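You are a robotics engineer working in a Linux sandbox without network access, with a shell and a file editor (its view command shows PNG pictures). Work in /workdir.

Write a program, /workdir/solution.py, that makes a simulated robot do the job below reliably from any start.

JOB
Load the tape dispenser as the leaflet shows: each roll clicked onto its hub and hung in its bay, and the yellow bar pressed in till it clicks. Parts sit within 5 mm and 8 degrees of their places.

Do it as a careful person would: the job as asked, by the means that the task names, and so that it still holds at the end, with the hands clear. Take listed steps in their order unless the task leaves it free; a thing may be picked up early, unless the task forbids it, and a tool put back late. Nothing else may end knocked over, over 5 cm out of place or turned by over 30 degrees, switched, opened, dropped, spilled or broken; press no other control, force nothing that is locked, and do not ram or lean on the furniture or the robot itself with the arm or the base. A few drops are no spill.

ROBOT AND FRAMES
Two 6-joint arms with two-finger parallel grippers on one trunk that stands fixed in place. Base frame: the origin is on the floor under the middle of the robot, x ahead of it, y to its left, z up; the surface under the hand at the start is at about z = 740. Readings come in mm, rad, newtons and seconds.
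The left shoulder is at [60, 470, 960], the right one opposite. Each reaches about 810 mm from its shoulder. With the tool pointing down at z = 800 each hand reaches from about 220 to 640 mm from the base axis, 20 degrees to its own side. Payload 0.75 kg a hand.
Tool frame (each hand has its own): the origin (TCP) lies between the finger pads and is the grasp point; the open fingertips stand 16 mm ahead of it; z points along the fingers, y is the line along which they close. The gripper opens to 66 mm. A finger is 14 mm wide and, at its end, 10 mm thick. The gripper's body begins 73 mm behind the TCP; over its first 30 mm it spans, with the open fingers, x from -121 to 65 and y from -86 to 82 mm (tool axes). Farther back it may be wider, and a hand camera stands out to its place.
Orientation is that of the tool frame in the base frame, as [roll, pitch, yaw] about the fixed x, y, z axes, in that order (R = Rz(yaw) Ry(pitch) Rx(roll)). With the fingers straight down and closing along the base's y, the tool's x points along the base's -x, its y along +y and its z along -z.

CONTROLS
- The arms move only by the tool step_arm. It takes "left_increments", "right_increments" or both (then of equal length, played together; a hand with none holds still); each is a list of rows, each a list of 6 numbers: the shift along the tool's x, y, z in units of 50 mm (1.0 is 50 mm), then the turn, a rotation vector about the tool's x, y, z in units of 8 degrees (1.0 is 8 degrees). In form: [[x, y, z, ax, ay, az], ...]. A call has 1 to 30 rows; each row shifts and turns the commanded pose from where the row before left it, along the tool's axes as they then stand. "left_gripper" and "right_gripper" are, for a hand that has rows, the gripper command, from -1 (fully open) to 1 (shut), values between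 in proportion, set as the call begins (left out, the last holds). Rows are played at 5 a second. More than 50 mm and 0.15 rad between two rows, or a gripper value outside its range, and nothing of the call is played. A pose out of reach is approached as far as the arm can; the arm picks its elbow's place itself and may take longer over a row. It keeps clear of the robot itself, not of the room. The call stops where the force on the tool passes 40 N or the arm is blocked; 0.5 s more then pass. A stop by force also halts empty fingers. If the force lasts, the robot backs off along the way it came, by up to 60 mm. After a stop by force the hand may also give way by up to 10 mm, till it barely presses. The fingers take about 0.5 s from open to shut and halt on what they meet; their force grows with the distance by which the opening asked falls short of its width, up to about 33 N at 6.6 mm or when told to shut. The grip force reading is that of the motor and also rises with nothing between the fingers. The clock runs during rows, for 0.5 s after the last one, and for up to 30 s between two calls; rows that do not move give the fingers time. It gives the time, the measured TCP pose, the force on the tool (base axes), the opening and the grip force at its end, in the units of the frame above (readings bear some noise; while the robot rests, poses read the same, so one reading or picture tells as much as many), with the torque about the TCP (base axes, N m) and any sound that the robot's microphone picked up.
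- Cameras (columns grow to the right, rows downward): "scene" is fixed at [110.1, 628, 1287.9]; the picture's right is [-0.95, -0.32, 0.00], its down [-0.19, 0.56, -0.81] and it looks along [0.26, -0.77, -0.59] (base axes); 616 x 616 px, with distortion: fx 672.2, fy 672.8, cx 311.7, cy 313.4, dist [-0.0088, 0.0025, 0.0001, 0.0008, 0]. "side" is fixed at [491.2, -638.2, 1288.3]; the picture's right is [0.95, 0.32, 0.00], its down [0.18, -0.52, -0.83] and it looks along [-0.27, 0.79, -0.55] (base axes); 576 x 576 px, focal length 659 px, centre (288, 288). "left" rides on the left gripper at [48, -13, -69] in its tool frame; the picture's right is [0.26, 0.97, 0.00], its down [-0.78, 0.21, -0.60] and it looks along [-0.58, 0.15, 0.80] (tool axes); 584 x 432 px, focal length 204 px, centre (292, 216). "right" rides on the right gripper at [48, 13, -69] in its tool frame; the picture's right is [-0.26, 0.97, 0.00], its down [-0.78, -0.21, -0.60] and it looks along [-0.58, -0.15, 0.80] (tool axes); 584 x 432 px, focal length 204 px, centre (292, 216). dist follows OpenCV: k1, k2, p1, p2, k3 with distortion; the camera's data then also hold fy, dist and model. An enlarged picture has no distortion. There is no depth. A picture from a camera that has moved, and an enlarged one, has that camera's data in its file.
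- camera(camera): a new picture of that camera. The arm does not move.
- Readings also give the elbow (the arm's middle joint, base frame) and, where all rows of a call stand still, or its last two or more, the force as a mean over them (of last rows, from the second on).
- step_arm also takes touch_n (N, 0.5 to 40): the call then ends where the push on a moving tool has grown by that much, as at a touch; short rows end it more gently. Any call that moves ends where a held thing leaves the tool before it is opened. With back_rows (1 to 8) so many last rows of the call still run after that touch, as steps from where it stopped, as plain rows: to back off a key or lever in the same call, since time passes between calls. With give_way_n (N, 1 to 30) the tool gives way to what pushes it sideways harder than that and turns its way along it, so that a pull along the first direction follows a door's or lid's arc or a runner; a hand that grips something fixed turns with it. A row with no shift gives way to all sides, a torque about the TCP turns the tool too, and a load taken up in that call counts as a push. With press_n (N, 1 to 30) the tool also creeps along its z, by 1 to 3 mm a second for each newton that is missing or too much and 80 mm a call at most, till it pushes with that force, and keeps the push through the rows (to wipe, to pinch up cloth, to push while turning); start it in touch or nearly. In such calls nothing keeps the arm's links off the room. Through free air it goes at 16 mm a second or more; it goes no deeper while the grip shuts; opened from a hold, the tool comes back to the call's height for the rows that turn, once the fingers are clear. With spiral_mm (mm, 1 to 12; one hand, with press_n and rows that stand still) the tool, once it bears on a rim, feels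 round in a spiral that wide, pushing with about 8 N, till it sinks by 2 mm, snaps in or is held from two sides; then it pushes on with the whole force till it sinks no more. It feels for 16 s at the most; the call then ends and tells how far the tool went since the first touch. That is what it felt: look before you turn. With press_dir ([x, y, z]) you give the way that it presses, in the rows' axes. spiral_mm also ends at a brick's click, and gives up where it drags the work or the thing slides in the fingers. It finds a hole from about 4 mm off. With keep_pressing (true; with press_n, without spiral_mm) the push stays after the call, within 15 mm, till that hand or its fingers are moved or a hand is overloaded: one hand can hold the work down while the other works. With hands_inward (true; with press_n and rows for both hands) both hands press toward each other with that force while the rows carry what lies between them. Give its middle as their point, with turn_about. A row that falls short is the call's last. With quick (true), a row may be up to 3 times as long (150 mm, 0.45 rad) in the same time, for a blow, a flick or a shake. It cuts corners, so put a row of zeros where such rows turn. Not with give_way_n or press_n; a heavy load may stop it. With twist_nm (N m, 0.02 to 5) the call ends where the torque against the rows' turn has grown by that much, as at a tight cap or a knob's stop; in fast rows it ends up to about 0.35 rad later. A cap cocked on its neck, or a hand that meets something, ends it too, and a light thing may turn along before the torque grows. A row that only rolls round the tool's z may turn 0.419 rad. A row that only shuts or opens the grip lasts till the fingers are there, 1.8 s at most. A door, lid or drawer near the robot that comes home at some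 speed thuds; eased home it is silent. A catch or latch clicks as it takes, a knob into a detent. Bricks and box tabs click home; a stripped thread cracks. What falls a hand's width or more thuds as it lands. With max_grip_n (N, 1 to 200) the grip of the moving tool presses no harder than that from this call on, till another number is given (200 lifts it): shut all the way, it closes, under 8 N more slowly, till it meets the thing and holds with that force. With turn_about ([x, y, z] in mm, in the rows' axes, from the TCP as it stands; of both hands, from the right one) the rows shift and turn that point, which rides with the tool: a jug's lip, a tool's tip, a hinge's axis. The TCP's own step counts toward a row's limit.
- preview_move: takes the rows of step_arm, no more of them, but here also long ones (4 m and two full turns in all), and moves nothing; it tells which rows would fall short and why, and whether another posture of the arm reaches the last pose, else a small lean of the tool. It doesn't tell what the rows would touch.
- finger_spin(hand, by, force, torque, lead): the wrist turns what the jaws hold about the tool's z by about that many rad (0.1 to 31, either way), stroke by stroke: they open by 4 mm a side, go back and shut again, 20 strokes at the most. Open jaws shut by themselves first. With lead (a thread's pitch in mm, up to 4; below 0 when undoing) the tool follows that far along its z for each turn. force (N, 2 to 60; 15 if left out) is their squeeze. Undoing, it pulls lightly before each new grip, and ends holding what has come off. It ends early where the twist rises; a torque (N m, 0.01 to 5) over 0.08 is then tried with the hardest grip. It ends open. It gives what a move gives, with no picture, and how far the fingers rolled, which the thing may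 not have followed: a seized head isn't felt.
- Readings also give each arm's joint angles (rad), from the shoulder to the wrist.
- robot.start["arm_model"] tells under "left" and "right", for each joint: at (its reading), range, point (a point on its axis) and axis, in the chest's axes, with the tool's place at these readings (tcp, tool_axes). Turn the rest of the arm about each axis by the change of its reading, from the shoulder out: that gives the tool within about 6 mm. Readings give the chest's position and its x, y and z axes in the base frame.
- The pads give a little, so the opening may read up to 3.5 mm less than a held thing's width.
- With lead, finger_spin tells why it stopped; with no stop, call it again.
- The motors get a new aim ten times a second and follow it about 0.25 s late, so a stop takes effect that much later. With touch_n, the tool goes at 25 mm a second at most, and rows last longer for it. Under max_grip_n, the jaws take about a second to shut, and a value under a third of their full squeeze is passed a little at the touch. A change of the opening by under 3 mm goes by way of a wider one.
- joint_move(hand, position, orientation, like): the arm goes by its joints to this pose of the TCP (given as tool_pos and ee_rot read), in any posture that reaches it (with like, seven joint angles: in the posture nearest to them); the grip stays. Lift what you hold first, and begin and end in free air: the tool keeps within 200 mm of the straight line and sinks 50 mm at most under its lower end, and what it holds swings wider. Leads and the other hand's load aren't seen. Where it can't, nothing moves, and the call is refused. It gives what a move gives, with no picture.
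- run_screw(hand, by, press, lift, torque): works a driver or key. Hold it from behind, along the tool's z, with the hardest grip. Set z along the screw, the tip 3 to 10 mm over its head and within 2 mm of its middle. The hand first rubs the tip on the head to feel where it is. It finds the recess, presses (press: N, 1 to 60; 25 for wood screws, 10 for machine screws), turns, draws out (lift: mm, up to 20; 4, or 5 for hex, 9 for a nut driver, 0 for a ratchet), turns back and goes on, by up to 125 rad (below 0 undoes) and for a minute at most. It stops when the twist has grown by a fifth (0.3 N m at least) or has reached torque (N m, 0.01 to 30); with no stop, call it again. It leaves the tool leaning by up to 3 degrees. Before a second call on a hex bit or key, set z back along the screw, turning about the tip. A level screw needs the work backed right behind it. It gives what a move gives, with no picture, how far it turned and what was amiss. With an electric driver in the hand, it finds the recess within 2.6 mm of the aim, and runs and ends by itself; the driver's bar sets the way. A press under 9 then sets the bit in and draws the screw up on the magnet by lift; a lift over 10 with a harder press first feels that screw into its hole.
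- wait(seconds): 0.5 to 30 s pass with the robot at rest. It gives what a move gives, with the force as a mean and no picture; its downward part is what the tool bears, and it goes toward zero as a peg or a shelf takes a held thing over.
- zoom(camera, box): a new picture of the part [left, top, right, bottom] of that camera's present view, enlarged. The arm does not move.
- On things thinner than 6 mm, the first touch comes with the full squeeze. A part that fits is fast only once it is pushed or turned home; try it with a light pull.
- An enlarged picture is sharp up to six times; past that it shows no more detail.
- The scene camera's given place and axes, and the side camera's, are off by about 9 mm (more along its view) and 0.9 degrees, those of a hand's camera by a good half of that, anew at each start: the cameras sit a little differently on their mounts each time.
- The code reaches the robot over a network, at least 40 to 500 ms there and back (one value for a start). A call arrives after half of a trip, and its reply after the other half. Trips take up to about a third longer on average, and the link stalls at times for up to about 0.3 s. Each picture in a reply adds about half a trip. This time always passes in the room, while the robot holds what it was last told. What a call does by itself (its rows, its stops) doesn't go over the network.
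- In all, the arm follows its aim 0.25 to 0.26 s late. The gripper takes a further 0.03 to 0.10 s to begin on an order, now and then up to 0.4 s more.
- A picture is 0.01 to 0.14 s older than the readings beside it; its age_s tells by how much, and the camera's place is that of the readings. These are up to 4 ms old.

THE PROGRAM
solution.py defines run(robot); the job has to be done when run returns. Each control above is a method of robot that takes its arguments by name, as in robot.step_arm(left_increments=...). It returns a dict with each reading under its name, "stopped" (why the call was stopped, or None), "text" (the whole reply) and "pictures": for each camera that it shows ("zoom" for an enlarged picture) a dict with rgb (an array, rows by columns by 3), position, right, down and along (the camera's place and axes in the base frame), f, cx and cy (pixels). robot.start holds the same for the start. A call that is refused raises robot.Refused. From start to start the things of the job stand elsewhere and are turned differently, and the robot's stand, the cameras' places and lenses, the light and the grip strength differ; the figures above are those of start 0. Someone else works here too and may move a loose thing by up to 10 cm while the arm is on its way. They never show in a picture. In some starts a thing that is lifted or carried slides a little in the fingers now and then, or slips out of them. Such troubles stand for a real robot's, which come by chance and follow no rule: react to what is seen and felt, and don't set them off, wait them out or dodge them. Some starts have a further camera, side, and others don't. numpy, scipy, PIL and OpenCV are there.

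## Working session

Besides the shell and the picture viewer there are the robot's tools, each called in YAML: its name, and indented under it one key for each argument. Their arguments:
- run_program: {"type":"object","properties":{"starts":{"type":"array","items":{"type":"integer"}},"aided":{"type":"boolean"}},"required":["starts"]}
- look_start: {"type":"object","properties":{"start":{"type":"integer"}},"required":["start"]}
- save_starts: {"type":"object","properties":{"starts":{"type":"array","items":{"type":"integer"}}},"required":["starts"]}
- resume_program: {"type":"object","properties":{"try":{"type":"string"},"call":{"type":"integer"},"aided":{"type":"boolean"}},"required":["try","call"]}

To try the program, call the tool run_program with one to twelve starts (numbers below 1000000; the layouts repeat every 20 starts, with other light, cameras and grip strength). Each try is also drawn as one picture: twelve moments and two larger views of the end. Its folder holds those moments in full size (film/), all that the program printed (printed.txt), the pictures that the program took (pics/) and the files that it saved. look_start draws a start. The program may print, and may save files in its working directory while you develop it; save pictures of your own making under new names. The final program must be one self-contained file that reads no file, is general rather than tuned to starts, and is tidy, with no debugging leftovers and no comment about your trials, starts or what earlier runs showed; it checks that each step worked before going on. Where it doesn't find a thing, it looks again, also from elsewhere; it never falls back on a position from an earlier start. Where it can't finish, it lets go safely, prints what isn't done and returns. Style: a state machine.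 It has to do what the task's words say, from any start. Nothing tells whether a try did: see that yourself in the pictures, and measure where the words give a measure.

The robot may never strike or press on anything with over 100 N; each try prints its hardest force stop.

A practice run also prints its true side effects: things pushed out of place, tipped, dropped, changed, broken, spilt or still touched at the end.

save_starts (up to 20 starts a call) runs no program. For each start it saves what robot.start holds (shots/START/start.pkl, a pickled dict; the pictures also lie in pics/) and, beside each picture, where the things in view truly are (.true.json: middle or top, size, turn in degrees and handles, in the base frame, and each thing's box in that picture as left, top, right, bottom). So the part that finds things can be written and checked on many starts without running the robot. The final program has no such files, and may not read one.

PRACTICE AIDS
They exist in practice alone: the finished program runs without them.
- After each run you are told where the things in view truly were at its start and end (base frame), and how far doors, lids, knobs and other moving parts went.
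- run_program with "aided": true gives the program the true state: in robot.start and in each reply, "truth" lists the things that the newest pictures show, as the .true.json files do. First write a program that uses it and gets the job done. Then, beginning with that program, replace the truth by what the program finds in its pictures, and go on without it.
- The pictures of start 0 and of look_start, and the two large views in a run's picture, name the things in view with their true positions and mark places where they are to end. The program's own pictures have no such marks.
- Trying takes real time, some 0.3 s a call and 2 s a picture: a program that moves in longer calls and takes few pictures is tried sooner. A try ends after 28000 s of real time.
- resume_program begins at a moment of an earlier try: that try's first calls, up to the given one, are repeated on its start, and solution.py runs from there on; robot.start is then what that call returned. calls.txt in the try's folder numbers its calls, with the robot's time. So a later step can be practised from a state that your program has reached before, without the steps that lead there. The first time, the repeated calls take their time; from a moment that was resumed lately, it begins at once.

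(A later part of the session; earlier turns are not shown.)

```bash
cd /workdir; cat src/70_plans.py src/80_job.py src/90_run.py; cat dev/dbg.py dev/x1.py tools/build.py
```

```text
# ---------------------------------------------------------------- choosing grips and poses

STAND_OFF = 70.0
FLIPS = (0.0, math.pi)


def pinch(lean, flip, inset=0.0):
    """A tool from above, closing along y and leaning about y; the origin lies on the pads, inset from the tips."""
    return turn(1, lean) @ turn(2, flip) @ DOWN @ inv(TIP) @ move(z=inset)


def shifted(pose, direction, distance):
    return move(*(np.asarray(direction) * distance)) @ pose


def optimise(merit, choices, bounds, draws=400):
    """The highest merit(choice, *values) found by random draws and hill climbing: (merit, choice, values)."""
    random = np.random.default_rng(1)
    low, high = np.array(bounds, float).T

    def trial(choice, values):
        return merit(choice, *values), choice, values

    def worth(result):
        return result[0]
    climbers = [result for choice in choices for result in
                sorted((trial(choice, random.uniform(low, high)) for _ in range(draws // len(choices))), key=worth)[-3:]]
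    for size, count in ((0.15, 8), (0.1, 6), (0.06, 4), (0.04, 2), (0.02, 2), (0.01, 1)):
        climbers = sorted(climbers, key=worth)[-count:]
        for k in range(len(climbers)):
            for _ in range(8 * len(bounds)):
                _, choice, values = climbers[k]
                nearby = np.clip(values + random.normal(size=len(low)) * size * (high - low), low, high)
                climbers[k] = max(climbers[k], trial(choice, nearby), key=worth)
    return climbers[0]


class Bay:
    """A roll, its hub and the place where the two hang; side is +1 where the flange faces the dispenser's -x."""

    def __init__(self, label, hub_label, radius, width, colours, x, side):
        self.radius, self.width, self.x, self.side = radius, width, x, side
        self.top, self.middle = FLANGE_HIGH + width, FLANGE_HIGH + width / 2
        self.roll = Thing(label + ' roll', roll_shape(radius, width, colours[0]), [move()])
        self.hub = Thing(hub_label + ' hub', hub_shape(width, colours[1:]), [move(z=STAND_TOP)])
        self.reel = Thing(label + ' reel', hub_shape(width, colours, radius), [move(z=STAND_TOP)])
        self.stand, self.hung = None, False

    def seat(self, lean=0.0):
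        """The hung reel in the dispenser's frame, its x axis leaning from the vertical about the axle."""
        return (move(self.x, SEAT_Y, SEAT_Z) @ turn(0, lean) @ turn(1, self.side * math.pi / 2)
                @ turn(2, math.pi * (self.side > 0)) @ move(z=-self.middle))

    def wall_grip(self, lean, flip):
        return move((BORE + self.radius) / 2, 0, self.width - 5) @ turn(2, math.pi / 2) @ pinch(lean, flip, 5)

    def axle_grip(self, lean, flip):
        return move(z=self.top + 7 + 2 * abs(math.sin(lean))) @ pinch(lean, flip, 5)

    def rim_grip(self, flip):
        return move(36, 0, self.middle - 0.5) @ turn(1, -math.pi / 2) @ turn(2, flip + math.pi / 2) @ inv(TIP)


class Planner:
    """Rates poses by how easily an arm reaches them and how much room they leave."""

    def __init__(self, world, room, arms, parked):
        self.world, self.room, self.arms, self.parked = world, room, arms, parked

    def other(self, arm):
        return self.arms[1 - self.arms.index(arm)]

    def checker(self, arm, opening, cargo=None, touching=()):
        """Gaps for one arm while the other is parked."""
        other = self.other(arm)
        rival = self.room.arm_balls(other, other.pose(self.parked[other]), self.parked[other], 66)
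        return self.room.checker(arm, opening, cargo, touching, rival)

    def rate(self, arm, gap, pose, back=UP, depth=STAND_OFF):
        """Merit (above 0 if it can be done, 1 at best) and joint angles of a pose that is entered from its back."""
        overreach = arm.overreach(pose)
        if overreach > -1:
            return -0.5 - overreach / 100, None
        q = max(arm.solve(pose), key=lambda angles: arm.ease(angles) - 0.2 * abs(angles[3]))
        read = pose @ inv(self.world.tool(arm, q)) @ arm.pose(q)
        ease = 1.0
        for at in (shifted(read, back, depth), read):
            if arm.overreach(at) > -1:
                return -0.5 - arm.overreach(at) / 100, None
            near = min(arm.solve(at), key=lambda angles: np.abs(angles - q).sum())
            ease = min(ease, arm.ease(near), 3 - 3 * np.abs(near - q).max())
        merit = min(ease, gap(pose, near) / 18) if ease > -0.3 else ease
        return (math.sqrt(merit) * (1 - 0.04 * abs(q[3]) - 0.02 * abs(q[5])) if merit > 0 else merit / 3), near

    def entry(self, arm, gap, pose, back=UP, depth=STAND_OFF):
        """The joint angles from which a pose is entered."""
        merit, q = self.rate(arm, gap, pose, back, depth)
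        q = self.world.joints(arm, shifted(pose, back, depth), q) if merit > 0 else None
        if q is None:
            raise Setback('the %s arm cannot reach that far' % arm.side)
        return q

    def viewpoint(self, arm, target, distance, most_yaw=0.01):
        """Joint angles for a steep view of a point, in the part of the picture that the fingers leave free."""
        heading, gap = math.atan2(*(target - arm.shoulder)[1::-1]), self.checker(arm, arm.opening)
        eye = move(0.16 * distance - arm.mount[0, 3], 0, -arm.mount[2, 3] - distance)

        def pose(lean, yaw):
            return move(*target) @ turn(2, heading) @ turn(1, -lean) @ turn(2, yaw - heading) @ DOWN @ eye

        def merit(_, lean, yaw):
            return self.rate(arm, gap, pose(lean, yaw), UP, 0)[0] - 0.4 * lean - 0.05 * abs(yaw)
        return self.entry(arm, gap, pose(*optimise(merit, [arm], [(0, 1), (-most_yaw, most_yaw)], 60)[2]), UP, 0)


# ---------------------------------------------------------------- the job

class Job:
    """The state machine. Each state is a method that returns the name of the next state."""

    def __init__(self, robot):
        self.robot = robot
        self.arms = [Arm(side, robot.start) for side in ('left', 'right')]
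        self.dispenser = Thing('dispenser', dispenser_shape(), [move()], degrees(*range(0, 360, 12)))
        self.bar = Thing('bar', bar_shape(), [move()], degrees(*range(0, 180, 6)))
        self.bays = [Bay('white', 'narrow', 49, 24, (WHITE, BLUE), -36.5, 1), Bay('kraft', 'wide', 51, 36, (KRAFT, RED), 30.5, -1)]
        self.things = [self.dispenser, self.bar] + [thing for bay in self.bays for thing in (bay.roll, bay.hub, bay.reel)]
        fingers = Thing('fingers', None, [], FLIPS)
        self.world = World(self.arms, self.things + [fingers])
        self.eyes = Eyes(robot, self.world, self.arms, self.things, fingers)
        self.room = Room(self.world, self.arms, self.things)
        self.motion = Motion(robot, self.world, self.room, self.arms)
        self.parked = {arm: arm.solve(move(340, 400 * arm.outward, 1080) @ DOWN)[0] for arm in self.arms}
        self.planner = Planner(self.world, self.room, self.arms, self.parked)
        self.bar_home, self.bay, self.arm, self.state = False, None, None, 'survey'

    def run(self):
        while self.state:
            self.state = getattr(self, self.state)()

    # ------------------------------------------------------------ small steps

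    def park(self, arm):
        if np.abs(arm.q - self.parked[arm]).max() > 0.15:
            self.motion.travel(arm, self.parked[arm])

    def overview(self, arm, things, x, y):
        """Search the table for things from high above."""
        self.park(self.planner.other(arm))
        self.motion.grip(arm, 66) if arm.opening < 60 and arm.load is None else None
        self.motion.travel(arm, self.planner.viewpoint(arm, np.array([x, y, TABLE]), 370))
        view = self.eyes.snap(arm)
        for thing in self.things:
            if thing.pose is not None:
                self.eyes.track(arm, view, thing)
        for thing in things:
            if thing.pose is None:
                self.eyes.detect(arm, view, thing)

    def close_in(self, arm, goal, things, back=UP, stops=(25.0,), point=TIP):
        """From the stand-off, move toward goal() in stages, looking at the things before each."""
        for distance in stops:
            seen = self.eyes.look(arm, things)
            if len(seen) < len(things):
                raise Setback('%s not seen' % ', '.join(thing.name for thing in things if thing not in seen))
            self.motion.glide(arm, shifted(goal(), back, distance))
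            self.motion.settle(arm, shifted(goal(), back, distance), point, back, 4.0, 0.7)

    def pick(self, arm, thing, grip, start, width, back=UP, settled=None):
        """Grasp a thing; grip is the tool's pose in the thing's frame, settled the same once the fingers have shut."""
        def goal():
            return self.world.pose(thing) @ grip
        self.motion.grip(arm, width + 18)
        self.motion.travel(arm, start)
        self.close_in(arm, goal, [thing], back, (40.0, 20.0))
        self.motion.glide(arm, shifted(goal(), back, 2), 9.0)
        self.motion.settle(arm, goal(), TIP, back, 1.0, 0.8)
        self.motion.grip(arm, 0)
        if not width - 6 < arm.opening < width + 3:
            raise Setback('the %s is not between the fingers' % thing.name)
        self.world.put(thing, self.world.tool(arm) @ inv(grip if settled is None else settled), GRASPED, arm)
        arm.load = thing

    def back_off(self, arm, distance, back=UP):
        self.motion.glide(arm, shifted(self.world.tool(arm), back, distance), 25.0, 10.0)

    def release(self, arm, spread=GRASPED):
        thing, arm.load = arm.load, None
        self.world.put(thing, self.world.pose(thing), spread)
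        self.motion.grip(arm, arm.opening + 14)

    # ------------------------------------------------------------ states

    def survey(self):
        loose = [self.dispenser] + [bay.roll for bay in self.bays] + [bay.hub for bay in self.bays] + [self.bar]
        for arm in self.arms:
            self.eyes.calibrate(arm, self.eyes.view(arm, self.robot.start['pictures'][arm.side]))
        for arm in self.arms[::-1]:
            y = self.world.pose(self.dispenser)[1, 3] if self.dispenser.pose is not None else 60
            self.overview(arm, loose, 440, y + 60 * arm.outward)
        self.room.mark_out([bay.hub for bay in self.bays])
        return 'pick_bar'

    def bar_seats(self):
        return [self.world.pose(self.dispenser) @ move(0, POST_Y, POST_TOP - PEG_LENGTH) @ turn(2, flip) for flip in FLIPS]

    def pick_bar(self):
        """The bar lies in a tight spot, so the hand may come askew; the bar then turns to the closing fingers."""
        planner, bar, lying = self.planner, self.bar, self.world.pose(self.bar)
        picking = {arm: planner.checker(arm, BAR_WIDTH + 18, touching=[bar]) for arm in self.arms}
        setting = {arm: planner.checker(arm, BAR_WIDTH, touching=[bar, self.dispenser]) for arm in self.arms}
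        seats, corners = self.bar_seats(), hull_points(bar.shape)

        def grip(flip, along, lean, tilt=0.0, skew=0.0):
            return move(along, 0, 18 + 3 * abs(math.sin(lean))) @ turn(2, skew) @ turn(0, tilt) @ pinch(lean, flip, 4)

        def merit(choice, along, lean, tilt, skew):
            arm, flip = choice
            pose = lying @ grip(flip, along, lean, tilt, skew)
            worth = planner.rate(arm, picking[arm], pose)[0]
            if worth > 0:
                turned = lying @ move(along) @ turn(2, skew) @ move(-along)
                worth = min(worth, self.room.leeway(bar, carry(turned, corners)) / 6 + 0.3,
                            max(planner.rate(arm, setting[arm], seat @ grip(flip, along, lean))[0] for seat in seats))
            return worth - 0.2 * abs(lean) - 0.3 * abs(tilt) - 0.4 * abs(skew) - (along / 130) ** 2
        worth, (arm, flip), how = optimise(merit, list(itertools.product(self.arms, FLIPS)),
                                           [(-44, 44), (-0.7, 0.7), (-0.4, 0.4), (-0.35, 0.35)], 1600)
        start = planner.entry(arm, picking[arm], lying @ grip(flip, *how))
        q = planner.rate(arm, picking[arm], lying @ grip(flip, *how))[1]
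        self.note = round(worth, 2), arm.side, round(flip), round(how[0]), np.degrees(how[1:]).round(), round(arm.ease(q), 2), round(picking[arm](lying @ grip(flip, *how), q))
        self.arm = arm
        self.park(planner.other(arm))
        self.pick(arm, bar, grip(flip, *how), start, BAR_WIDTH, settled=grip(flip, *how[:2]))
        self.back_off(arm, 60)
        return 'set_bar'

    def set_bar(self):
        arm, bar = self.arm, self.bar
        self.eyes.look(arm, [bar])
        gap = self.planner.checker(arm, BAR_WIDTH, touching=[self.dispenser])

        def seat(k):
            return self.bar_seats()[k] @ inv(self.world.in_hand(bar))

        def goal():
            return seat(way)
        way = max((0, 1), key=lambda k: self.planner.rate(arm, gap, seat(k))[0])
        self.motion.travel(arm, self.planner.entry(arm, gap, goal()))
        self.close_in(arm, goal, [self.dispenser, bar], UP, (35.0, 18.0, 14.0), self.world.in_hand(bar))
        self.motion.settle(arm, shifted(goal(), UP, 13), self.world.in_hand(bar), UP, 2.0, 0.4)
        self.motion.glide(arm, shifted(goal(), UP, 2), 4.0, 3.0, free=False)
        return 'press_bar'


def run(robot):
    Job(robot).run()

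# ======== development hooks ========
import pickle, time, traceback, base64, zlib, io, os
np.set_printoptions(precision=1, suppress=True, linewidth=200)
LOG = []; OUT = open('log.txt', 'w'); D6 = np.array([1, 1, 1, 57.3, 57.3, 57.3])
def say(*a, loud=False):
    print(PROXY.n, *a, file=OUT, flush=True)
    if loud: print(PROXY.n, *a)
class Proxy:
    def __init__(s): s.n = 0; s.truth = {}; s.pic = None
    def bind(s, robot): s.robot = robot; s.start = robot.start; s.Refused = robot.Refused
    def __getattr__(s, name):
        f = getattr(s.robot, name)
        def call(**kw):
            s.n += 1
            r = f(**kw)
            for t in r.get('truth') or []: s.truth[t['name']] = t
            if r.get('pictures'): s.pic = list(r['pictures'].values())[0]
            extra = [l for l in r['text'].split('\n') if not l.startswith(('time', 'left', 'right', 'chest', 'truth')) and name not in ('camera', 'zoom')]
            if r['stopped'] or extra: say('  !', name, r['stopped'], extra)
            LOG.append(('call', s.n, name, kw, {k: v for k, v in r.items() if k not in ('pictures', 'truth')}))
            return r
        return call
PROXY = Proxy()
def wrap(cls, name):
    def deco(f):
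        old = getattr(cls, name)
        setattr(cls, name, lambda self, *a, **k: f(old, self, *a, **k))
    return deco
CUR = {}
def paint(view, shape, Z, bl, col):
    if CUR.get('view') is not view:
        CUR['view'] = view; CUR['im'] = np.clip(view.rgb[..., ::-1], 0, 255).astype(np.uint8).copy()
    for u in Outline(view, shape, Z, bl, 500).pixels: cv2.circle(CUR['im'], tuple(np.round(u * 16).astype(int)), 8, col, -1, cv2.LINE_AA, 4)
    os.makedirs('ov', exist_ok=True); cv2.imwrite('ov/%03d.jpg' % PROXY.n, CUR['im'], [1, 92])
_best = best_fit
def best_fit(view, shape, expected, cov, bl):
    f = _best(view, shape, expected, cov, bl); CUR['fit'] = (f, expected, cov, bl); return f
@wrap(Eyes, 'track')
def _(old, s, arm, view, thing):
    s.world.surprise = -1; CUR['fit'] = None; ok = old(s, arm, view, thing)
    if CUR['fit'] is None: say('  track', arm.side[0], thing.name, 'no fit'); return ok
    f, ex, cov, bl = CUR['fit']
    say('  track', arm.side[0], thing.name, ok, 'e%.2f c%.2f sh%.2f su%.0f' % (getattr(f, 'edge', 0), getattr(f, 'colour', 0), f.share, s.world.surprise), to_twist(inv(ex) @ f.pose) * D6, 'sd', np.sqrt(np.diag(f.covariance)) * D6 if hasattr(f, 'covariance') else '')
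    paint(view, thing.shape, f.pose, bl, (0, 255, 255) if ok else (255, 0, 255))
    LOG.append(('fit', PROXY.n, arm.side, thing.name, ex, cov, f.pose, ok, arm.opening, inv(s.world.mount(arm)), [Z for _, Z in bl]))
    return ok
@wrap(Eyes, 'detect')
def _(old, s, arm, view, thing, *a, **k):
    s.world.surprise = -1; ok = old(s, arm, view, thing, *a, **k)
    say('  detect', arm.side[0], thing.name, ok, 'su%.0f' % s.world.surprise, to_twist(s.world.pose(thing)) * D6 if ok else '')
    if ok: paint(view, thing.shape, inv(s.world.camera(arm)) @ s.world.pose(thing), [], (0, 255, 0))
    return ok
@wrap(Motion, 'nudge')
def _(old, s, arm, change, *a, **k):
    q0 = arm.q
    try: return old(s, arm, change, *a, **k)
    finally: say('    nudge', arm.side[0], change * 1e3, 'miss', (arm.q - q0 - change) * 1e3, arm.gap(arm.pose(q0 + change), arm.pose(arm.q))[:3], 'F', arm.force)
@wrap(Motion, 'settle')
def _(old, s, arm, goal, point, *a, **k):
    n = PROXY.n; r = old(s, arm, goal, point, *a, **k)
    say('   settle', arm.side[0], PROXY.n - n, 'calls', arm.gap(goal @ point, s.world.tool(arm) @ point) * D6, 'droop', arm.droop * 1e3, 'play', arm.play * 1e3); return r
@wrap(Motion, 'travel')
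def _(old, s, arm, goal, *a, **k):
    n = PROXY.n; r = old(s, arm, goal, *a, **k)
    say('   travel', arm.side[0], PROXY.n - n, 'calls', np.round(goal, 2).tolist(), 'miss', (arm.q - goal) * 1e3, 'tool', s.world.tool(arm)[:3, 3]); return r
@wrap(Motion, 'grip')
def _(old, s, arm, opening, *a, **k):
    r = old(s, arm, opening, *a, **k); say('   grip', arm.side[0], round(opening, 1), '->', arm.opening); return r
class Pk(pickle.Pickler):
    def persistent_id(s, o):
        if o is PROXY: return 'robot'
        if isinstance(o, type) and o.__name__ in ('Job', 'Arm', 'Thing', 'World', 'Eyes', 'Room', 'Motion', 'Planner', 'Bay', 'Shape', 'View', 'Fit'): return o.__name__
class Upk(pickle.Unpickler):
    def persistent_load(s, k): return PROXY if k == 'robot' else globals()[k]
def _view_state(v): return {k: x for k, x in v.__dict__.items() if k in ('f', 'centre', 'size', 'mat')}
View.__getstate__ = _view_state
def checkpoint(job):
    b = io.BytesIO(); Pk(b).dump((PROXY.n, job)); os.makedirs('ck', exist_ok=True)
    open('ck/%03d_%s.pkl' % (PROXY.n, job.state), 'wb').write(zlib.compress(b.getvalue()))
NAMES = {'dispenser': 'tape dispenser', 'white roll': 'double-sided tape roll', 'kraft roll': 'kraft tape roll', 'narrow hub': 'narrow hub', 'wide hub': 'wide hub', 'bar': 'tape rest bar', 'white reel': 'narrow hub', 'kraft reel': 'wide hub'}
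def report(job):
    for t in job.things:
        tr = PROXY.truth.get(NAMES[t.name])
        if t.pose is not None:
            T = job.world.pose(t); say('  is', t.name, t.holder and t.holder.side, carry(T, t.shape.middle), np.degrees(to_angles(T)), 'truth', tr and (tr['centre'], tr.get('yaw'), tr.get('tilt')))
def hook_state(name):
    @wrap(Job, name)
    def _(old, s):
        checkpoint(s); t = time.process_time(); say('STATE', name, loud=LOUD)
        try: return old(s)
        except Setback as e: say('SETBACK', name, e, loud=True); raise
        finally: say('  cpu %.0f' % (time.process_time() - t), getattr(s, 'note', '') or ''); s.note = None; report(s)
RESUME = None; LOUD = False
def patch(job): pass
def run(robot):
    PROXY.bind(robot)
    for name in STATES:
        if hasattr(Job, name): hook_state(name)
    try:
        if RESUME:
            PROXY.n, job = Upk(io.BytesIO(zlib.decompress(base64.b64decode(RESUME)))).load()
        else: job = Job(PROXY)
        patch(job); job.run()
    except Exception: say(traceback.format_exc(), loud=True)
    finally: pickle.dump(LOG, open('log.pkl', 'wb'))
STATES = 'survey review pick_bar set_bar press_bar pick_roll set_roll press_roll lift_reel hand_over hang_reel finish'.split()
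def press_bar(s):
    arm=s.arm; w=s.world
    s.eyes.look(arm,[s.dispenser,s.bar]); say('bar in seat',[to_twist(inv(T)@w.pose(s.bar))*D6 for T in s.bar_seats()])
    for n in(5,10,15,20,28):
        d=(-UP@w.tool(arm)[:3,:3]).tolist()
        s.motion.play(arm,[],8,press_n=n,press_dir=d)
        say('press',n,w.tool(arm)[:3,3],arm.force,s.motion.clicks)
        s.eyes.look(arm,[s.dispenser,s.bar]); say('bar in seat',min([to_twist(inv(T)@w.pose(s.bar))*D6 for T in s.bar_seats()],key=lambda t:abs(t[5])+abs(t[0])))
        if s.motion.clicks: break
    s.release(arm); s.back_off(arm,50); s.eyes.look(arm,[s.dispenser,s.bar])
Job.press_bar=press_bar
import sys,glob,base64
# usage: build.py final | dev [extra.py] [checkpoint.pkl]
src=''.join(open(f).read() for f in sorted(glob.glob('/workdir/src/*.py')))
if sys.argv[1]=='dev':
    src+=open('/workdir/dev/dbg.py').read()
    for a in sys.argv[2:]:
        src+=open(a).read() if a.endswith('.py') else '\nRESUME = %r\n'%base64.b64encode(open(a,'rb').read())
open('/workdir/solution.py','w').write(src); compile(src,'solution.py','exec')
```

```bash
cd /workdir; cat dev/fake.py dev/load.py /tmp/t3.py; ls dev runs; ls runs/009_start0; cat runs/009_start0/log.txt | head -80
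```

```text
exec(open('/workdir/dev/load.py').read())
import traceback
class Fake:
    class Refused(Exception): pass
    def __init__(s,d):
        s.start=d; s.arms={h:Arm(h,d) for h in('left','right')}; s.op={'left':65.8,'right':65.8}; s.width={'left':0,'right':0}; s.n=0
        for a in s.arms.values(): a.aim=a.q+a.droop
    def reply(s):
        r=dict(stopped=None,text='click'); s.n+=1
        for h,a in s.arms.items():
            q=a.aim-a.droop; T=a.pose(q)
            r.update({h+'_joint angles':np.insert(q*a.signs,2,0),h+'_tool_pos':T[:3,3],h+'_ee_rot':to_angles(T),h+'_opening':s.op[h],h+'_force':[0,0,0]})
        return r
    def joint_move(s,hand,position,orientation,like):
        a=s.arms[hand]; a.aim=np.delete(like,2)*a.signs; return s.reply()
    def step_arm(s,**k):
        for h,a in s.arms.items():
            rows=k.get(h+'_increments',[]); assert len(rows)<=30
            for r in rows:
                assert norm(r[:3])<=1 and norm(r[3:])<=1.07,r
                o=a.solve(a.pose(a.aim)@from_twist(np.array(r)*np.repeat([50,math.radians(8)],3)))
                if o: a.aim=min(o,key=lambda q:np.abs(q-a.aim).sum())
            if h+'_gripper' in k: g=k[h+'_gripper']; s.op[h]=s.width[h] if g>=1 else 33*(1-g)
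        return s.reply()
Arm.PLAY=np.full(6,1e-5)
def make(s,jig=None):
    d=pickle.load(open(f'/workdir/shots/{s}/start.pkl','rb')); f=Fake(d); j=Job(f); tr=truth(s)
    for t in j.things:
        if t.name in NAMES:
            x=tr[NAMES[t.name]]; T=move(*x['centre'][:2],x['foot_top_z'][0])@turn(2,math.radians(x['yaw']))
            if jig and t.name in jig: T=move(*jig[t.name][:2])@T@turn(2,jig[t.name][2])
            j.world.put(t,T,RESTING)
    j.room.mark_out([b.hub for b in j.bays])
    j.eyes.look=lambda arm,things,*a,**k:list(things)
    old=j.pick
    def pick(arm,thing,grip,start,width,*a,**k): f.width[arm.side]=width; return old(arm,thing,grip,start,width,*a,**k)
    j.pick=pick
    return j
import sys,time,pickle,json,glob
exec(''.join(open(f).read() for f in sorted(glob.glob('/workdir/src/[1-8]*.py'))))
np.set_printoptions(precision=2,suppress=True,linewidth=200)
NAMES={'dispenser':'tape dispenser','white roll':'double-sided tape roll','kraft roll':'kraft tape roll','narrow hub':'narrow hub','wide hub':'wide hub','bar':'tape rest bar'}
def truth(s):
    out={}
    for f in glob.glob(f'/workdir/shots/{s%20}/pics/*.true.json'):
        for t in json.load(open(f))['things']: out[t['name']]=t
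    return out
def overlay(view,items,sc=1):
    im=cv2.resize(np.clip(view.rgb[...,::-1],0,255).astype(np.uint8),None,fx=sc,fy=sc,interpolation=cv2.INTER_CUBIC)
    for shape,Z,bl in items:
        for u in Outline(view,shape,Z,bl,900).pixels: cv2.circle(im,tuple(np.round(((u+.5)*sc-.5)*16).astype(int)),10,(0,255,255),-1,cv2.LINE_AA,4)
    return im
exec(open('/workdir/dev/fake.py').read())
for s in map(int,sys.argv[1:]):
    j=make(s); t=time.time()
    try:
        j.pick_bar(); n=j.note; j.set_bar(); r='ok'
    except Setback as e: r=e; n=getattr(j,'note',None)
    print(s,r,n,round(time.time()-t))
dev:
an1.py
an2.py
an3.py
an4.py
an5.py
arm0.py
dbg.py
disp.pkl
ef.py
exp1.py
exp2.py
exp3.py
fake.py
fit_disp0.py
fit_disp1.py
fit_fing.py
fit_fing2.py
fit_parts.py
kin.py
load.py
x1.py

runs:
002_start5
003_start0
004_start0
004_start18
005_start0
006_start0
007_start0
008_start0
009_start0
calls.txt
ck
film
film.png
log.pkl
log.txt
ov
pics
printed.txt
solution.py
0 STATE survey
1    travel l 1 calls [-0.24, -0.23, 1.76, -0.0, 1.62, -0.24] miss [  0.2 -15.3   4.1  -2.5  -5.9  -1.5] tool [ 338.5  399.9 1083.2]
2    travel r 1 calls [0.99, 0.54, 0.86, -0.0, 1.61, 0.99] miss [ 4.7 -0.   9.7 -3.  12.9 -1.6] tool [ 344.5  -32.6 1034.1]
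3   detect r dispenser True su1 [370.9   8.8 740.   -0.    0.  -87.1]
3   detect r white roll True su14 [331.7 181.3 740.    0.1   0.   -0. ]
3   detect r kraft roll True su2 [ 323.2 -155.4  740.    -0.    -0.    -0. ]
4    travel r 1 calls [0.81, 0.4, 1.21, 0.02, 1.16, 0.81] miss [ -9.6   2.5  -5.9   6.1 -11.8   5.4] tool [ 439.3  -76.9 1019.5]
5   track r dispenser True e0.74 c0.70 sh0.21 su3 [-4.6  1.2  2.4 -0.4  0.2  0.1] sd [0.4 0.5 1.3 0.3 0.2 0.2]
5   track r white roll False e0.00 c0.00 sh0.00 su-1 [0. 0. 0. 0. 0. 0.] sd 
5   track r kraft roll False e0.87 c0.94 sh0.07 su-1 [-0.7  0.5  0.3 -0.   0.2 -0.1] sd [ 0.6  4.4 11.7  4.   0.9  3.9]
5   detect r narrow hub True su7 [466.  143.9 765.    0.   -0.    0.1]
5   detect r wide hub True su19 [ 459.9 -136.5  765.1   -0.    -0.    -0.1]
5   detect r bar True su9 [494.7   3.5 740.   -0.   -0.   89.7]
6    travel r 1 calls [0.24, -0.23, 1.76, 0.0, 1.62, 0.24] miss [  5.4 -19.4   3.3  -6.1  -1.9  -1.5] tool [ 334.8 -408.5 1075.2]
7    travel l 1 calls [-0.93, 0.32, 1.21, 0.0, 1.48, -0.93] miss [-5.8 11.9  8.1  4.   6.4  5. ] tool [ 343.9   90.1 1029.5]
8   track l dispenser True e0.80 c0.82 sh1.00 su2 [-19.6   9.4  -4.9   1.1   1.8   0. ] sd [0.2 0.2 0.5 0.2 0.2 0.1]
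8   track l bar True e0.84 c0.37 sh0.78 su8 [ 1.6 -1.1  1.2 -0.2  0.   0.2] sd [2.2 5.6 9.7 3.2 5.5 3.3]
8   track l white roll True e0.83 c0.75 sh1.00 su4 [ 0.3 -0.2 -0.2  0.2 -0.1 -0. ] sd [0.3 0.5 1.3 0.9 0.9 4.4]
8   track l narrow hub True e0.74 c0.92 sh1.00 su3 [-0.4  0.4  1.5  0.2 -0.2 -0. ] sd [1.2 0.7 1.6 1.  1.  7.4]
8   track l kraft roll True e0.85 c0.66 sh0.80 su3 [-0.9 -0.7  1.2 -0.3  0.1 -0. ] sd [0.3 1.  1.3 0.4 0.5 4.2]
8   track l wide hub True e0.73 c0.90 sh0.55 su1 [-0.7 -0.   0.1  0.  -0.  -0. ] sd [1.1 2.  2.8 0.9 0.9 8. ]
9    travel l 1 calls [-0.74, 0.45, 1.05, 0.04, 1.41, -0.74] miss [16.7  2.3 -1.3 -1.   4.3 -5.2] tool [ 460.4  115.9 1029. ]
10   track l dispenser False e0.80 c0.70 sh0.16 su-1 [ 1.2 -1.2 -0.8 -0.5  0.1  0.1] sd [0.7 0.4 2.  0.5 0.4 0.3]
10   track l bar True e0.84 c0.40 sh1.00 su4 [ 0.1 -1.3 -0.1 -0.2 -0.   0.4] sd [2.2 1.4 5.  1.9 3.4 1. ]
10   track l white roll False e0.84 c0.90 sh0.07 su-1 [-1.7 -0.2  0.4 -0.   0.2  0.1] sd [ 1.7  6.  28.   6.5  1.2  6.5]
10   track l narrow hub True e0.78 c0.96 sh1.00 su4 [-1.5  0.1  0.8  0.1 -0.   0.1] sd [0.3 0.3 0.8 0.5 0.5 3.4]
10   track l kraft roll False e0.00 c0.00 sh0.00 su-1 [0. 0. 0. 0. 0. 0.] sd 
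10   track l wide hub True e0.76 c0.87 sh0.57 su6 [-1.2 -1.3  0.5 -0.3  0.2 -0. ] sd [0.7 1.1 1.2 0.4 0.5 5.3]
10   cpu 18 
10   is dispenser None [369.6   2.5 784.9] [ -0.1  -0.  -85.6] truth ([373.0, 8.0, 785.0], -85.0, 0)
10   is bar None [494.7   6.6 753. ] [-0.  -0.  90.3] truth ([500.0, 13.0, 753.0], -89.0, 0)
10   is white roll None [327.  175.9 752. ] [ 0.1  0.  -0. ] truth ([328.0, 180.0, 752.0], -80.0, 0)
10   is narrow hub None [464.  143.1 793. ] [ 0.1 -0.   0.1] truth ([465.0, 150.0, 793.0], -90.0, 0)
10   is kraft roll None [ 326.3 -159.9  758. ] [-0.  0. -0.] truth ([331.0, -156.0, 758.0], -79.0, 0)
10   is wide hub None [ 460.  -134.8  799.1] [-0.1 -0.  -0.1] truth ([465.0, -130.0, 799.0], -90.0, 0)
10 STATE pick_bar
10 SETBACK pick_bar no way to grasp the bar
10   cpu 2 
10   is dispenser None [369.6   2.5 784.9] [ -0.1  -0.  -85.6] truth ([373.0, 8.0, 785.0], -85.0, 0)
10   is bar None [494.7   6.6 753. ] [-0.  -0.  90.3] truth ([500.0, 13.0, 753.0], -89.0, 0)
10   is white roll None [327.  175.9 752. ] [ 0.1  0.  -0. ] truth ([328.0, 180.0, 752.0], -80.0, 0)
10   is narrow hub None [464.  143.1 793. ] [ 0.1 -0.   0.1] truth ([465.0, 150.0, 793.0], -90.0, 0)
10   is kraft roll None [ 326.3 -159.9  758. ] [-0.  0. -0.] truth ([331.0, -156.0, 758.0], -79.0, 0)
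10   is wide hub None [ 460.  -134.8  799.1] [-0.1 -0.  -0.1] truth ([465.0, -130.0, 799.0], -90.0, 0)
10 Traceback (most recent call last):
  File "solution.py", line 1274, in run
    patch(job); job.run()
                ~~~~~~~^^
  File "solution.py", line 1057, in run
    self.state = getattr(self, self.state)()
                 ~~~~~~~~~~~~~~~~~~~~~~~~~^^
  File "solution.py", line 1198, in <lambda>
    setattr(cls, name, lambda self, *a, **k: f(old, self, *a, **k))
                                             ~^^^^^^^^^^^^^^^^^^^^
  File "solution.py", line 1261, in _
    try: return old(s)
                ~~~^^^
  File "solution.py", line 1143, in pick_bar
    raise Setback('no way to grasp the bar')
<run_path>.Setback: no way to grasp the bar
```

View /workdir/start0/pics/000_scene.png

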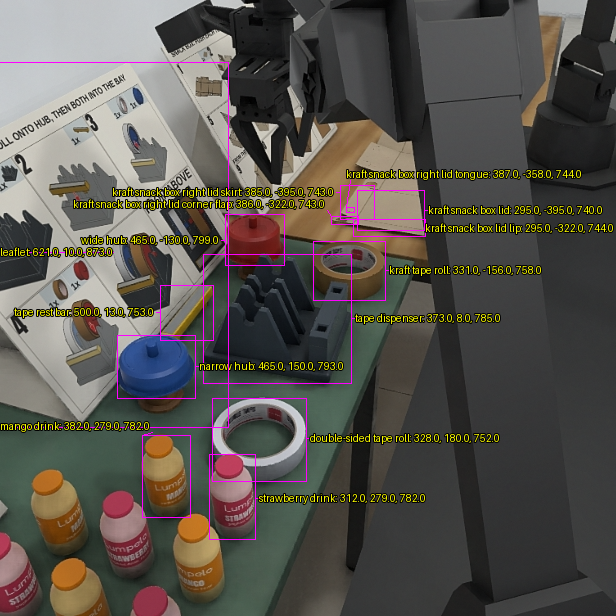

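```bash
cd /workdir; python tools/build.py dev dev/x1.py && echo ok
```

```text
ok
```

run_program:
  starts: [0]
  aided: true

```text
start 0: the program ran to its end; ended at 166 s after 91 calls; force stops 1, the hardest at 40 N; side effects: none; picture: runs/010_start0/film.png
truly, at the start (base frame, mm): tape dispenser middle [373.0, 8.0, 785.0], turned -85.0 degrees; narrow hub middle [465.0, 150.0, 793.0], turned -90.0 degrees; wide hub middle [465.0, -130.0, 799.0], turned -90.0 degrees; double-sided tape roll middle [328.0, 180.0, 752.0], turned -80.0 degrees; kraft tape roll middle [331.0, -156.0, 758.0], turned -79.0 degrees; tape rest bar middle [500.0, 13.0, 753.0], turned -89.0 degrees; kraft snack box right lid corner flap middle [386.0, -322.0, 743.0], turned to -0.0 degrees (shut 90.0, open 0.0); kraft snack box lid lip middle [295.0, -322.0, 744.0], turned to 12.0 degrees (shut 90.0, open 0.0); leaflet middle [621.0, 10.0, 873.0], turned -90.0 degrees; kraft snack box right lid tongue middle [387.0, -358.0, 744.0], turned to -0.0 degrees (shut 36.0, open 0.0); strawberry drink middle [312.0, 279.0, 782.0], turned -20.0 degrees; mango drink middle [382.0, 279.0, 782.0], turned -20.0 degrees; kraft snack box right lid skirt middle [385.0, -395.0, 743.0], turned to 12.0 degrees (shut 90.0, open 0.0); kraft snack box left lid corner flap middle [204.0, -322.0, 743.0], turned to -0.0 degrees (shut 90.0, open 0.0); kraft snack box lid middle [295.0, -395.0, 740.0], turned to -0.0 degrees (shut 90.0, open 0.0); kraft snack box left lid tongue middle [203.0, -358.0, 744.0], turned to -0.0 degrees (shut 36.0, open 0.0)
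truly, at the end (base frame, mm): tape dispenser middle [373.0, 7.0, 785.0], turned -85.0 degrees; narrow hub middle [465.0, 150.0, 793.0], turned -90.0 degrees; wide hub middle [465.0, -130.0, 799.0], turned -90.0 degrees; double-sided tape roll middle [328.0, 180.0, 752.0], turned -80.0 degrees; kraft tape roll middle [331.0, -156.0, 758.0], turned -79.0 degrees; tape rest bar middle [309.0, 2.0, 807.0], turned -85.0 degrees; strawberry drink middle [312.0, 279.0, 782.0], turned -20.0 degrees; mango drink middle [382.0, 279.0, 782.0], turned -20.0 degrees; leaflet middle [621.0, 10.0, 873.0], turned -90.0 degrees; mango drink middle [312.0, 347.0, 782.0], turned -90.0 degrees; strawberry drink middle [382.0, 347.0, 782.0], turned -55.0 degrees; kraft snack box right lid skirt middle [385.0, -395.0, 743.0], turned to 12.0 degrees (shut 90.0, open 0.0); kraft snack box lid middle [295.0, -395.0, 740.0], turned to -0.0 degrees (shut 90.0, open 0.0); kraft snack box right lid tongue middle [387.0, -358.0, 744.0], turned to -0.0 degrees (shut 36.0, open 0.0); mango drink middle [452.0, 347.0, 782.0], turned 15.0 degrees; kraft snack box lid lip middle [295.0, -322.0, 744.0], turned to 12.0 degrees (shut 90.0, open 0.0)
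truly, parts that move: kraft snack box right lid corner flap turns from 90 (shut) to 0 (open) degrees: -0 at the start, -0 to -0 on the way, -0 at the end; kraft snack box lid lip turns from 90 (shut) to 0 (open) degrees: 12 at the start, 12 to 12 on the way, 12 at the end; kraft snack box right lid tongue turns from 36 (shut) to 0 (open) degrees: -0 at the start, -0 to -0 on the way, -0 at the end; kraft snack box right lid skirt turns from 90 (shut) to 0 (open) degrees: 12 at the start, 12 to 12 on the way, 12 at the end; kraft snack box left lid corner flap turns from 90 (shut) to 0 (open) degrees: -0 at the start, -0 to -0 on the way, -0 at the end; kraft snack box lid turns from 90 (shut) to 0 (open) degrees: -0 at the start, -0 to -0 on the way, -0 at the end; kraft snack box left lid tongue turns from 36 (shut) to 0 (open) degrees: -0 at the start, -0 to -0 on the way, -0 at the end; kraft snack box back wall turns from 90 (shut) to 0 (open) degrees: -0 at the start, -0 to -0 on the way, -0 at the end
```

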